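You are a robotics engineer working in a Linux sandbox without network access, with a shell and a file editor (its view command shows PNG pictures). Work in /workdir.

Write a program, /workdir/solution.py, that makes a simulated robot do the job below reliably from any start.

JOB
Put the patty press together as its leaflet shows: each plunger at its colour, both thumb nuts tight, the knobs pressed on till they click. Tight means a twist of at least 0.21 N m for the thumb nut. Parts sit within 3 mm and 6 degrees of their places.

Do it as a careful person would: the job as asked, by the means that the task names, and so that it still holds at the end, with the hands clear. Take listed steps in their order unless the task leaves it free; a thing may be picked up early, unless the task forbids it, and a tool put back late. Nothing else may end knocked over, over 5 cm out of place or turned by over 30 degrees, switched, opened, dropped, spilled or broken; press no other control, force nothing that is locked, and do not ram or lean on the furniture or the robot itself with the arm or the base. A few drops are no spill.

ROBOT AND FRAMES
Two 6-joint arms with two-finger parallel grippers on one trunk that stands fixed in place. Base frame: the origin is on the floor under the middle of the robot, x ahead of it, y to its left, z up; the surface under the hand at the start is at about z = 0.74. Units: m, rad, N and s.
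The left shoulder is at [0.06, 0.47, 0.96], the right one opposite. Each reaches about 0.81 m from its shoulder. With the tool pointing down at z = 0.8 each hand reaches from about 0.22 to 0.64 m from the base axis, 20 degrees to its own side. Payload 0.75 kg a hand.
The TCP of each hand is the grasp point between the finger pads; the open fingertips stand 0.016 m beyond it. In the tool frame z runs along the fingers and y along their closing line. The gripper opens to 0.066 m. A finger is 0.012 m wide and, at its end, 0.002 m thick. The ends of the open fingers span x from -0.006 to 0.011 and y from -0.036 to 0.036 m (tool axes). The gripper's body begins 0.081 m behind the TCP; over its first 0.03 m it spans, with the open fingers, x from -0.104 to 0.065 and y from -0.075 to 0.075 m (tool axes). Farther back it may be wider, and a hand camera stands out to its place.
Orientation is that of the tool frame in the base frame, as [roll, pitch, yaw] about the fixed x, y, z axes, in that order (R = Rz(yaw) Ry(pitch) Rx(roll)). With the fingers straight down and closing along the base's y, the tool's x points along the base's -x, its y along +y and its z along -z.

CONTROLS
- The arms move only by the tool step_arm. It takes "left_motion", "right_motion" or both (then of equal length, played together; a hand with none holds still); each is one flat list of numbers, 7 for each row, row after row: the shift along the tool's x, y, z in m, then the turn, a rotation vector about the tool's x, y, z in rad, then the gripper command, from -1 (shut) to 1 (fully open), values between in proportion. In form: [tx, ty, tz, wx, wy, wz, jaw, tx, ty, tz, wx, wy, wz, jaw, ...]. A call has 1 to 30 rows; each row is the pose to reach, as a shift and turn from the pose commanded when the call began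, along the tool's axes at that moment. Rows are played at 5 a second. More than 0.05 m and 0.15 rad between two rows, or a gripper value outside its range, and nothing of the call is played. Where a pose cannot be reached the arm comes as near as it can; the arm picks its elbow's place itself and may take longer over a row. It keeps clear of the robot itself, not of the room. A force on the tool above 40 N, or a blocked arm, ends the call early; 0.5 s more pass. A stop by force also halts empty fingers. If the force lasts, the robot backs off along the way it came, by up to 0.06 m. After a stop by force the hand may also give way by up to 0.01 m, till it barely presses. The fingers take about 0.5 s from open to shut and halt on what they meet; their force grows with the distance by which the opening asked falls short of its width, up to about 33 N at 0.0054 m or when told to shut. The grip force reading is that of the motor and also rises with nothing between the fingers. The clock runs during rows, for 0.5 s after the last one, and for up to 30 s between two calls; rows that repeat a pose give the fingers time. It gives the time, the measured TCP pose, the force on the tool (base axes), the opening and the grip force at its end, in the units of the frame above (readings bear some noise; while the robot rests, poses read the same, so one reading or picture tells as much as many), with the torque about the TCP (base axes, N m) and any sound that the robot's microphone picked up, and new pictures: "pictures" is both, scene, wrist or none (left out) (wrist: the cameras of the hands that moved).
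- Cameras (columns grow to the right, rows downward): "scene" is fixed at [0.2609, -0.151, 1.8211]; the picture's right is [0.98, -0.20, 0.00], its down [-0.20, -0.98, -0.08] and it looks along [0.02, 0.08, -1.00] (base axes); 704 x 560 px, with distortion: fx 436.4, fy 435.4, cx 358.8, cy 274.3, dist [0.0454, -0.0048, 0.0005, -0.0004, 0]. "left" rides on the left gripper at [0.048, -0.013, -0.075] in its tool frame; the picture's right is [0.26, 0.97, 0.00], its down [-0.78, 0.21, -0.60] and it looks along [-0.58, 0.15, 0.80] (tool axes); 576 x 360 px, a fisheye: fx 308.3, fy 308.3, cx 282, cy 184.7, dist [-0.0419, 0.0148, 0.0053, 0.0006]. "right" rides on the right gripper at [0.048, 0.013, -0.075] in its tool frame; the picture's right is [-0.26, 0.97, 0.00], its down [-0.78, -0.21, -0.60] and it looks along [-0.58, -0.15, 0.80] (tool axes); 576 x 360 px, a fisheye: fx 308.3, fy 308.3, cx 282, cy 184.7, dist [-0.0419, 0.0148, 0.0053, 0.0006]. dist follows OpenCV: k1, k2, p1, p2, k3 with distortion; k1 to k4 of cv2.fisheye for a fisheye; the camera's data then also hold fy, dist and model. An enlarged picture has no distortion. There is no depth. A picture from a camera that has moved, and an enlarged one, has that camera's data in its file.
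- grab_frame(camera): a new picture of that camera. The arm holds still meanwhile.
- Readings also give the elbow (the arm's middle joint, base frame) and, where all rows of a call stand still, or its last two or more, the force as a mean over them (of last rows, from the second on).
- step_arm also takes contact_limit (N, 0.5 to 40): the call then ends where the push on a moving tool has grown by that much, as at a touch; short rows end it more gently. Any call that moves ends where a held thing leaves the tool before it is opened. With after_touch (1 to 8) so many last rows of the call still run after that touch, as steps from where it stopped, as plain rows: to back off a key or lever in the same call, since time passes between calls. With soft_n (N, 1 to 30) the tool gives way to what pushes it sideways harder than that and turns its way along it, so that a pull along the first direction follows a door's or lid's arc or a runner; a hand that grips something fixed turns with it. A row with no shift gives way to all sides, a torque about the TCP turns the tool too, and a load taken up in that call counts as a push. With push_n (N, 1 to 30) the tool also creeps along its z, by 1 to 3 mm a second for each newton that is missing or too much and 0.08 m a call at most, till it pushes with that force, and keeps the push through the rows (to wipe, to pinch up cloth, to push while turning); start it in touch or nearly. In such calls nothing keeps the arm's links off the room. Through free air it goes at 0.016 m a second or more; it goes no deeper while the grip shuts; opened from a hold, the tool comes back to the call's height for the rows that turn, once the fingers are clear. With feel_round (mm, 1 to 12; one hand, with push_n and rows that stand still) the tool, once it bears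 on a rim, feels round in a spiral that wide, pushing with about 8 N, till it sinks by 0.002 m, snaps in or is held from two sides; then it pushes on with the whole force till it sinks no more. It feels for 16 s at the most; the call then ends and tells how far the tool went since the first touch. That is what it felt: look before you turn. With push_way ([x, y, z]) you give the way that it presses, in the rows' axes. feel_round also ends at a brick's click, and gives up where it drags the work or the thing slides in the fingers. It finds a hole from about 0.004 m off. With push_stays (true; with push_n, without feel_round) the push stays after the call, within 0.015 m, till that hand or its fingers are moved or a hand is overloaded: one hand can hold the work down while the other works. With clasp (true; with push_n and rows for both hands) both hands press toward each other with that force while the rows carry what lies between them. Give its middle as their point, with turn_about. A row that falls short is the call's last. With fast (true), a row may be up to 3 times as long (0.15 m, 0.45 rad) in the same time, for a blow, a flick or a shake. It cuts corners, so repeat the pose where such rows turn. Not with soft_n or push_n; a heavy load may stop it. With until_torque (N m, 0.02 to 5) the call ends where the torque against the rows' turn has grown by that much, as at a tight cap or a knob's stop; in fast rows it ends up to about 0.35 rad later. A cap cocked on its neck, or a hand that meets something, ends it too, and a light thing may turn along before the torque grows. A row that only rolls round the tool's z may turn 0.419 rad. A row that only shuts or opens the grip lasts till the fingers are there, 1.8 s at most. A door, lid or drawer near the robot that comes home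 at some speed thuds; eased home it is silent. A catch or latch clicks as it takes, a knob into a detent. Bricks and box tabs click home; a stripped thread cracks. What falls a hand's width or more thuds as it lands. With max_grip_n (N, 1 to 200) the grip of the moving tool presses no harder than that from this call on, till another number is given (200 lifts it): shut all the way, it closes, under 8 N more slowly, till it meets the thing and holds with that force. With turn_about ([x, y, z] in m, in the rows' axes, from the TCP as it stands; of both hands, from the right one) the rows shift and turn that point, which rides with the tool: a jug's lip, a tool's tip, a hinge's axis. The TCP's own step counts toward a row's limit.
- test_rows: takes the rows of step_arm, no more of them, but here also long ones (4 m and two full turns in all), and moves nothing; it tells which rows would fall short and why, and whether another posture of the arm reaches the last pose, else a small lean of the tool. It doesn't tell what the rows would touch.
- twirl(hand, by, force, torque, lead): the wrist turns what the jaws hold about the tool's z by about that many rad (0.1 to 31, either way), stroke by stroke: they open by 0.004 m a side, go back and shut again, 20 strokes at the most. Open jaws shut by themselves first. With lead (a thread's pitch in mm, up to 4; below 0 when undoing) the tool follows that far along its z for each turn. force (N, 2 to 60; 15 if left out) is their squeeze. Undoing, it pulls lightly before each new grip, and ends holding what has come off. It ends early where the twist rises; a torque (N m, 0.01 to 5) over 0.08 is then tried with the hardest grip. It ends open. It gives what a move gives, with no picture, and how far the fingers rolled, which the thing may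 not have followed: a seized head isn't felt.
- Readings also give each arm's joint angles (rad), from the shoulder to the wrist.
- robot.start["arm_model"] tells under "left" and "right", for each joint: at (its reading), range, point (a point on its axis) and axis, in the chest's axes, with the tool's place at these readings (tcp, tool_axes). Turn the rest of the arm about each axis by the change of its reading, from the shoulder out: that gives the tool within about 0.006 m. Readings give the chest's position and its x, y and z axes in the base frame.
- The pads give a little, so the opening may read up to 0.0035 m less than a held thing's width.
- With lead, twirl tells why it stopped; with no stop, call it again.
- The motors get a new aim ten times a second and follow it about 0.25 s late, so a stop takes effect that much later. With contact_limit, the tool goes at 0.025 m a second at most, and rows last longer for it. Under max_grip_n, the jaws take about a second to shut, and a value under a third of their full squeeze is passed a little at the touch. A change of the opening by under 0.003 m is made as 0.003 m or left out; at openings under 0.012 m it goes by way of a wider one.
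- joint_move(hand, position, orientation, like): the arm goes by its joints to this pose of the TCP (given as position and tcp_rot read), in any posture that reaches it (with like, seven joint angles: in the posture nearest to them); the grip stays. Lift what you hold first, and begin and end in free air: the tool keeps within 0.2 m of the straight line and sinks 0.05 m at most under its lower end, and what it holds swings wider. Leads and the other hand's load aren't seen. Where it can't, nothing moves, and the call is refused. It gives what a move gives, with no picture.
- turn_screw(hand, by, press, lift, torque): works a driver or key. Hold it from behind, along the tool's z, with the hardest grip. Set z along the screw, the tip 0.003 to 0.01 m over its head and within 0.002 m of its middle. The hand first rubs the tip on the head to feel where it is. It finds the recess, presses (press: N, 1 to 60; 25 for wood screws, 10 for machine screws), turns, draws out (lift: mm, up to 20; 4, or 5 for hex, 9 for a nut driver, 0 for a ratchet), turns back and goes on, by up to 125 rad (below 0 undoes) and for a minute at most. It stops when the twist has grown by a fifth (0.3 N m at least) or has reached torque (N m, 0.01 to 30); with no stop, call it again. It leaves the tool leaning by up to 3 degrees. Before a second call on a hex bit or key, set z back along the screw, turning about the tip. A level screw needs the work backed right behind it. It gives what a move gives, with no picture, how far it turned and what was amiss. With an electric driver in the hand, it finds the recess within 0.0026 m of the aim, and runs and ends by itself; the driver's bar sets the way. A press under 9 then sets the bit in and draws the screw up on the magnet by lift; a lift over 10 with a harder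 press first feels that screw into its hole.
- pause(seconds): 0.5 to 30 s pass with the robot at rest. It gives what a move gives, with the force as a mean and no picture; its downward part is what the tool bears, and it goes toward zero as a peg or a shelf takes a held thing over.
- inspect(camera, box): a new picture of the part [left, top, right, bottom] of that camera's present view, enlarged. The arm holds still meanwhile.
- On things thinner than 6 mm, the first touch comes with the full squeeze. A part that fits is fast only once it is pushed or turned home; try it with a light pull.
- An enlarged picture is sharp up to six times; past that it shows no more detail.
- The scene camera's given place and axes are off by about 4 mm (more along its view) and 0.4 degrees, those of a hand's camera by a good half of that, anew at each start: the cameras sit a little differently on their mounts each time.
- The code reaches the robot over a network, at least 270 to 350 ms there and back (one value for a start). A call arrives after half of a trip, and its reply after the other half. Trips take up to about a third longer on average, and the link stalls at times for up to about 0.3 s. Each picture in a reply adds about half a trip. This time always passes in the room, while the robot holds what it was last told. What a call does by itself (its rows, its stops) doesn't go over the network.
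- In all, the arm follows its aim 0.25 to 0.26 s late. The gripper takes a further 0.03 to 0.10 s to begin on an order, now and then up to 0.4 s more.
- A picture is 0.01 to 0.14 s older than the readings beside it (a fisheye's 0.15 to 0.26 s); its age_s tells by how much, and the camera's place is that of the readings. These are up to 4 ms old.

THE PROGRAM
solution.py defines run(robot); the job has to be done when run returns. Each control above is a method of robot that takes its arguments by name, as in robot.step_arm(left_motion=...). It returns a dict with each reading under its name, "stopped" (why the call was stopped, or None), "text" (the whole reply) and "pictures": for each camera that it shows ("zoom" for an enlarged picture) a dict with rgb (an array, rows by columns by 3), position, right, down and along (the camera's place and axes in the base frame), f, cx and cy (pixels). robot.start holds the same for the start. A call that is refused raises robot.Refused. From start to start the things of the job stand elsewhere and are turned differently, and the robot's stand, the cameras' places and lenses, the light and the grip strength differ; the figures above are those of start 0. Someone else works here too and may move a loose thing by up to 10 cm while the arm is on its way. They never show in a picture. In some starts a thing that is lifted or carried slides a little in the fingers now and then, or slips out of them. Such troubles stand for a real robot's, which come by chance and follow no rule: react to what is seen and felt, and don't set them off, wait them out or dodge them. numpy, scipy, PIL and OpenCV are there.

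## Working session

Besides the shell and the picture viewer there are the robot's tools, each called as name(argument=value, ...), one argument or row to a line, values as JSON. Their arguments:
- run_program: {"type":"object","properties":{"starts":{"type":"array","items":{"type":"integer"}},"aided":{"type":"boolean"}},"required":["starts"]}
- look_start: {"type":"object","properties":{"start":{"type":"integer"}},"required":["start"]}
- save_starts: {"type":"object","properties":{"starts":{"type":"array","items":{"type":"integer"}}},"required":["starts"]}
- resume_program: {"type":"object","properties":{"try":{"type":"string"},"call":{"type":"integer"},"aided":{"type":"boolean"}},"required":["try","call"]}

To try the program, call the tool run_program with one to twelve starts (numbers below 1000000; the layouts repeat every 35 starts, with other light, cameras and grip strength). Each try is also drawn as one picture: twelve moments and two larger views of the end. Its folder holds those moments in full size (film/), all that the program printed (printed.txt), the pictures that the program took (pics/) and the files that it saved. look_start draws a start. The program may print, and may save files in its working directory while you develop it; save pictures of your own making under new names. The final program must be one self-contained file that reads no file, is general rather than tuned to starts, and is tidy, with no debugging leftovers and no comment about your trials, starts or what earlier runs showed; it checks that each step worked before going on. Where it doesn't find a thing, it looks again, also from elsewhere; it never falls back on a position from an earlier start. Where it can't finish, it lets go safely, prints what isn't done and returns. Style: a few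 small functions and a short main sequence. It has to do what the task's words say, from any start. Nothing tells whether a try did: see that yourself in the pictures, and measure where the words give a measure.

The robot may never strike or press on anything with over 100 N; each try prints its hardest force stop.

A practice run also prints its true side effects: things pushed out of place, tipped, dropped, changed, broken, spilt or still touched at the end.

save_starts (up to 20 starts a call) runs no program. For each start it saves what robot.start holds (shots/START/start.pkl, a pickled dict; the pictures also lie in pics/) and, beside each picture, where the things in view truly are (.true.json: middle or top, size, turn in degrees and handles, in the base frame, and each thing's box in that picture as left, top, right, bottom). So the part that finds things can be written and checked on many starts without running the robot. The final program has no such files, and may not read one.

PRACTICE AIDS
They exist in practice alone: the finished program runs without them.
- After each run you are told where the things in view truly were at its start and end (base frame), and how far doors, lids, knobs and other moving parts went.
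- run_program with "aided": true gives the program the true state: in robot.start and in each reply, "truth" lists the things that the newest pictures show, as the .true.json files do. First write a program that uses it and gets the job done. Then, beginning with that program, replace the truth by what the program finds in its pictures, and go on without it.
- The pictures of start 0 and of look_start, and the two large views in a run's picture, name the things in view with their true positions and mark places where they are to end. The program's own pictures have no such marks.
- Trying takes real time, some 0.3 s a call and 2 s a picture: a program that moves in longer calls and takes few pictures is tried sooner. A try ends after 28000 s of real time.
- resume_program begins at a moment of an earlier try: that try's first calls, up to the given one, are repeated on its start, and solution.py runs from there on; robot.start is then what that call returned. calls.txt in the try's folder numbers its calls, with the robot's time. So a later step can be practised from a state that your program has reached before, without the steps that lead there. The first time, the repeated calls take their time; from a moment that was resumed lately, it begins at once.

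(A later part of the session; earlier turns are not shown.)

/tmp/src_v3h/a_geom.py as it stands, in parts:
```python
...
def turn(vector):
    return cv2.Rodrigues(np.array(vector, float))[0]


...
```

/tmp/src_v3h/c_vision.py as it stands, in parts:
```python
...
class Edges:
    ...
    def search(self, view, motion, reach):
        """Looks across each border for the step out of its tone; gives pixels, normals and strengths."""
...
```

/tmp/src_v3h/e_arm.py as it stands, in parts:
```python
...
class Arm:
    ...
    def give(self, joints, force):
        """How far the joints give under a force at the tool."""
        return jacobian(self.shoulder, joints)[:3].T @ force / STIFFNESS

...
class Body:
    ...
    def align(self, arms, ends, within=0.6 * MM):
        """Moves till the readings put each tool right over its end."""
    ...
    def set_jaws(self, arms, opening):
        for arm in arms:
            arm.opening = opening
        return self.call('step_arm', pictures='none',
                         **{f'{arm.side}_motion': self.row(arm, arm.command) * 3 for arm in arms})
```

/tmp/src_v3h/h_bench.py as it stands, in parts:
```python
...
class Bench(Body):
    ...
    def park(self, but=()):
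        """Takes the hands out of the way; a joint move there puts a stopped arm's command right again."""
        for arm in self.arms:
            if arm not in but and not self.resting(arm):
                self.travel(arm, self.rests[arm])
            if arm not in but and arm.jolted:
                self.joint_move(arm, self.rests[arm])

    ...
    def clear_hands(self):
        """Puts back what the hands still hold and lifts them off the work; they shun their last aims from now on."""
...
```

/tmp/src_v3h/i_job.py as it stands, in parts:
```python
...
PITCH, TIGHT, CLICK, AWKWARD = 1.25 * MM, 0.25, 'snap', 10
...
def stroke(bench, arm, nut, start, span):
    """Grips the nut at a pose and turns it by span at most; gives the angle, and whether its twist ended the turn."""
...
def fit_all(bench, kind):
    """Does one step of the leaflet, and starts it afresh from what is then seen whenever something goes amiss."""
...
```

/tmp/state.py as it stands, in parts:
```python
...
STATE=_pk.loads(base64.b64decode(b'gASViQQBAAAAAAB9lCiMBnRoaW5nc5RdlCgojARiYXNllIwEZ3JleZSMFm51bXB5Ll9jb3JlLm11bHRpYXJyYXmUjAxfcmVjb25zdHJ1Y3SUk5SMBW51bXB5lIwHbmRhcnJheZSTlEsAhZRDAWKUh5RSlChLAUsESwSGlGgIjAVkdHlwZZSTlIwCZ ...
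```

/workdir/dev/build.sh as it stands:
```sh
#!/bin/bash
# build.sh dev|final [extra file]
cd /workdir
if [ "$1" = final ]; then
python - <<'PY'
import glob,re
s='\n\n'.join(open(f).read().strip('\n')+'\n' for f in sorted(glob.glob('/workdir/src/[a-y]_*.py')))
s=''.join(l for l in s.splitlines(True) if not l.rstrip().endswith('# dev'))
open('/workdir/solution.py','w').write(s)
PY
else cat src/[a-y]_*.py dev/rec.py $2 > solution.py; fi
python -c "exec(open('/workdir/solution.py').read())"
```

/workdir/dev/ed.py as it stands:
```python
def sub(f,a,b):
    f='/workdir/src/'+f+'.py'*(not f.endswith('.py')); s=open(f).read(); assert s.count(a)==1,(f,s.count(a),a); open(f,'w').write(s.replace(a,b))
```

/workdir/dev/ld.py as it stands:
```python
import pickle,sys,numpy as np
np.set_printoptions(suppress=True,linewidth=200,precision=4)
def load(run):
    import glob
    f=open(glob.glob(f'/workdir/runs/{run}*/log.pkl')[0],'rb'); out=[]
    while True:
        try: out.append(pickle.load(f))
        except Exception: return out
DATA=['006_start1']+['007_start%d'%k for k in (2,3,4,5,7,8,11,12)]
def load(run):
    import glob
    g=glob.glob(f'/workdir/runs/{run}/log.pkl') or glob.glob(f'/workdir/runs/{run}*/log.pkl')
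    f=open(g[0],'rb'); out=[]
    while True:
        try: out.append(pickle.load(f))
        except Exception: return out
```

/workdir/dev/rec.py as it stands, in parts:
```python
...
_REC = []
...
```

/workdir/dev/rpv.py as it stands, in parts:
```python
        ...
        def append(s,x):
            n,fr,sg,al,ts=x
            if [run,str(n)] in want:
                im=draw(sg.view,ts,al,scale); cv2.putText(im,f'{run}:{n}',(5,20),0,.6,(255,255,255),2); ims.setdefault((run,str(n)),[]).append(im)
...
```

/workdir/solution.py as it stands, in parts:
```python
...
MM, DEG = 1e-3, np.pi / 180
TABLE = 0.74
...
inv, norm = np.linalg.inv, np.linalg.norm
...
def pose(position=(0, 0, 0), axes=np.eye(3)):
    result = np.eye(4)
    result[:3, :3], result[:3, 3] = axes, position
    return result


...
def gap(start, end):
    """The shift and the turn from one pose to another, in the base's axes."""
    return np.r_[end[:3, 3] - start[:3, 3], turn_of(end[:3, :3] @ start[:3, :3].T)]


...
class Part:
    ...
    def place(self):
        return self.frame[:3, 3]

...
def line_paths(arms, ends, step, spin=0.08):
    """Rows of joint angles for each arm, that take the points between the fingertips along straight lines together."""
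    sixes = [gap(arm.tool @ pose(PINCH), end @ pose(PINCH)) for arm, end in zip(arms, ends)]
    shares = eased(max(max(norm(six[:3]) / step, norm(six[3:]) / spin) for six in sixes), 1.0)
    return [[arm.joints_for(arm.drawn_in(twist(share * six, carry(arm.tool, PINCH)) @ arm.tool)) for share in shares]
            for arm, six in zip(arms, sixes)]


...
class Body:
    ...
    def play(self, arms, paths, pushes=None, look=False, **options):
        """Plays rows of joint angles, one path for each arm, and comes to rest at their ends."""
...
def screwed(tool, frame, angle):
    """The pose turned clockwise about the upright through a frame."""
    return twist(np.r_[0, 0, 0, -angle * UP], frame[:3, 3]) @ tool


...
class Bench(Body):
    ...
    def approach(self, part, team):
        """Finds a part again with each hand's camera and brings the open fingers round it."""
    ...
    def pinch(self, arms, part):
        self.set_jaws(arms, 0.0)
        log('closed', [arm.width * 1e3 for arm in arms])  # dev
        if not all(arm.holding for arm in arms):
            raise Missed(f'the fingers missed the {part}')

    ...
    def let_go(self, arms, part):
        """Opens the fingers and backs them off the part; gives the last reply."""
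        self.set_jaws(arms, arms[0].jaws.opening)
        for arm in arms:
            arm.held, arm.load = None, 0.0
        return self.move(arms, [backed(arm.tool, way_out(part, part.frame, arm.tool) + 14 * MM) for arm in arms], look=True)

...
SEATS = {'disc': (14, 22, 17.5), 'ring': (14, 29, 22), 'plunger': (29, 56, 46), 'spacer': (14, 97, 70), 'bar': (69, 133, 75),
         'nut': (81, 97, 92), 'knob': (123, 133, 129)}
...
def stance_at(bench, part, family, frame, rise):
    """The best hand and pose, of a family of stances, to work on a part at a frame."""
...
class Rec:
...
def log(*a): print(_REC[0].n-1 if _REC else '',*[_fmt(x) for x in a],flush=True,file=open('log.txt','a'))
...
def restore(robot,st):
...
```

```bash
cd /workdir/dev; cat resume.sh e15.py; grep -n 'tighten\|placed nut\|True' ../runs/042_start186/log.txt | cut -c1-170; grep -h 'tighten' ../runs/04*/log.txt | awk '$4<10 && $4>-10' | head; grep -l 'tighten [a-z]* -\?[0-4]\.' ../runs/04*/log.txt ../runs/035*/log.txt
```

```text
#!/bin/bash
# resume.sh RUN CALL extra.py : dev build with the state noted at that call embedded
cd /workdir/dev
python - "$1" "$2" > /tmp/state.py <<'PY'
import sys,pickle,base64
from ld import load
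S=[kw['state'] for n,name,kw,r in load(sys.argv[1]) if name in('note:state','note:aligned') and n==int(sys.argv[2])]
print("import base64\nSTATE=_pk.loads(base64.b64decode(%r))"%base64.b64encode(pickle.dumps(S[-1])))
PY
cd ..; dev/build.sh dev "/tmp/state.py $3"

def run(robot):
    robot=Rec(robot); b=restore(robot,STATE)
    for p in b.parts:
        if p.kind=='spacer': p.tone='dark'
    fit_all(b,'spacer'); b.park()
438:400 placed nut [0.00 0.00 8.18] 0.88 true [0.52, -0.093, 0.836] tilt 0 yaw -35.0
439:400 tighten right 36.04 100.00 8.69
518:562 stroke 17.58 True [0.10 -0.05 -0.38] 28.30 [-1.05 -2.48 1.02] true [0.517, -0.094, 0.828] tilt 0 yaw -44.0
520:567 OFF 9.39 True
521:568 tighten right 36.14 100.00 8.79
534:580 stroke 20.22 True [0.09 0.01 -0.38] 28.30 [-0.18 -3.74 0.22] true [0.517, -0.094, 0.828] tilt 0 yaw -47.0
536:585 OFF 8.67 True
561:608 placed nut [0.00 0.00 6.43] 0.80 true [0.52, 0.142, 0.836] tilt 0 yaw 102.0
562:608 tighten left 8.04 100.00 7.16
638:781 stroke 97.70 True [0.10 0.08 -0.27] 28.30 [0.40 0.48 0.93] true [0.52, 0.142, 0.828] tilt 0 yaw 93.0
640:786 OFF 6.89 True
641:787 tighten left 8.11 100.00 7.15
654:795 stroke 10.50 True [-0.07 -0.12 -0.23] 28.30 [-1.17 0.12 -0.88] true [0.52, 0.142, 0.828] tilt 0 yaw 90.0
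656:800 OFF 6.50 True
352 tighten left 8.02 100.00 6.37
477 tighten left 8.06 100.00 6.35
680 tighten left 8.01 90.00 7.06
830 tighten left 8.06 100.00 6.96
591 tighten left 8.23 90.00 7.07
766 tighten right 7.91 100.00 6.37
696 tighten right 3.99 100.00 6.32
856 tighten right 3.97 100.00 6.30
645 tighten left 4.08 100.00 6.75
773 tighten left 4.24 100.00 6.78
../runs/041_start253/log.txt
../runs/041_start81/log.txt
```

```bash
cd /workdir/dev; export OMP_NUM_THREADS=1; cat > e16.py <<'E'

def run(robot):
    robot=Rec(robot); b=restore(robot,STATE)
    for p in b.parts:
        if p.kind=='spacer': p.tone='dark'
    nut=[p for p in b.parts if p.kind=='nut' and p.fitted and not p.fast][0]
    seat = pose([*nut.place[:2], TABLE + SEATS['nut'][0] * MM], nut.frame[:3, :3])
    hold, strokes = stance_at(b, nut, Strokes, seat, 9 * MM)
    arm, grip = hold.arm, inv(hold.tool) @ seat
    start=screwed(nut.frame@inv(grip),nut.frame,45*DEG)
    b.approach(nut, [hold._replace(tool=start)]); start=screwed(nut.frame@inv(grip),nut.frame,45*DEG)
    def tell(tag,a):
        r=robot.last; t=[t for t in robot.truth if 'nut' in t['name']]; t=min(t,key=lambda t:norm(np.array(t['centre'])-nut.place)) if t else {}
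        log(tag,a,-gap(start,arm.tool)[5]/DEG,'Mz',-arm.torque[2],'Mtool',-arm.torque@arm.reading[:3,2]*-1,'w',arm.width*1e3,'F',r[arm.side+'_wrist_force'],'yaw',t.get('yaw'))
    def go(tag,angles):
        for a in angles:
            b.play([arm],line_paths([arm],[screwed(start,nut.frame,a*DEG)],.01,.12),look=True); tell(tag,a)
    tell('open',0); b.pinch([arm],nut); tell('shut',0)
    go('back',np.arange(-1,-31,-1)); go('fwd',np.arange(-29,36,1)); go('back',np.arange(34,-10,-1))
    b.let_go([arm],nut)
E
./resume.sh 042_start186 787 dev/e16.py; tail -c 300 ../solution.py
```

```text
a in angles:
            b.play([arm],line_paths([arm],[screwed(start,nut.frame,a*DEG)],.01,.12),look=True); tell(tag,a)
    tell('open',0); b.pinch([arm],nut); tell('shut',0)
    go('back',np.arange(-1,-31,-1)); go('fwd',np.arange(-29,36,1)); go('back',np.arange(34,-10,-1))
    b.let_go([arm],nut)
```

resume_program(
  try="042_start186",
  call=787,
  aided=true,
)

```text
start 186: the program ran to its end; ended at 2409 s after 148 calls; force stops 0; side effects: none; picture: runs/043_start186/film.png
truly, at the start (base frame, m): ejector disc middle [0.485, 0.364, 0.747], turned -139.0 degrees; mould ring middle [0.357, 0.025, 0.761], turned 170.0 degrees; red plunger middle [0.462, -0.202, 0.792], turned -93.0 degrees; ejector disc middle [0.656, 0.23, 0.747], turned -165.0 degrees; mould ring middle [0.542, 0.235, 0.761], turned -126.0 degrees; yellow plunger middle [0.383, -0.176, 0.792], turned 118.0 degrees; ejector disc middle [0.705, 0.368, 0.747], turned 149.0 degrees; mould ring middle [0.648, 0.036, 0.761], turned -176.0 degrees; green plunger middle [0.561, -0.216, 0.792], turned -88.0 degrees; bridge bar middle [0.433, 0.031, 0.746], turned -90.0 degrees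; spacer tube middle [0.39, 0.278, 0.767], turned -109.0 degrees; spacer tube middle [0.638, -0.067, 0.767], turned -166.0 degrees; red plunger knob middle [0.415, -0.276, 0.753], turned -39.0 degrees; yellow plunger knob middle [0.548, -0.28, 0.753], turned -48.0 degrees; green plunger knob middle [0.638, -0.258, 0.753], turned -175.0 degrees; thumb nut middle [0.405, 0.213, 0.747], turned 104.0 degrees
truly, at the end (base frame, m): mould ring middle [0.519, -0.041, 0.775], turned 152.0 degrees; red plunger middle [0.52, 0.09, 0.821], turned -46.0 degrees; mould ring middle [0.521, 0.09, 0.775], turned -139.0 degrees; yellow plunger middle [0.519, 0.024, 0.821], turned 102.0 degrees; mould ring middle [0.519, 0.024, 0.775], turned -175.0 degrees; green plunger middle [0.518, -0.042, 0.821], turned -73.0 degrees; bridge bar middle [0.519, 0.024, 0.815], turned -91.0 degrees; spacer tube middle [0.52, 0.142, 0.781], turned -109.0 degrees; red plunger knob middle [0.415, -0.276, 0.753], turned -39.0 degrees; yellow plunger knob middle [0.548, -0.28, 0.753], turned -48.0 degrees; green plunger knob middle [0.638, -0.258, 0.753], turned -175.0 degrees; thumb nut middle [0.52, 0.142, 0.828], turned 121.0 degrees; thumb nut middle [0.517, -0.094, 0.828], turned -46.0 degrees; patty press base middle [0.519, 0.024, 0.788], turned -91.0 degrees; relish sample middle [0.493, 0.453, 0.76], turned -90.0 degrees; mustard sample middle [0.581, 0.453, 0.76], turned -90.0 degrees
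```

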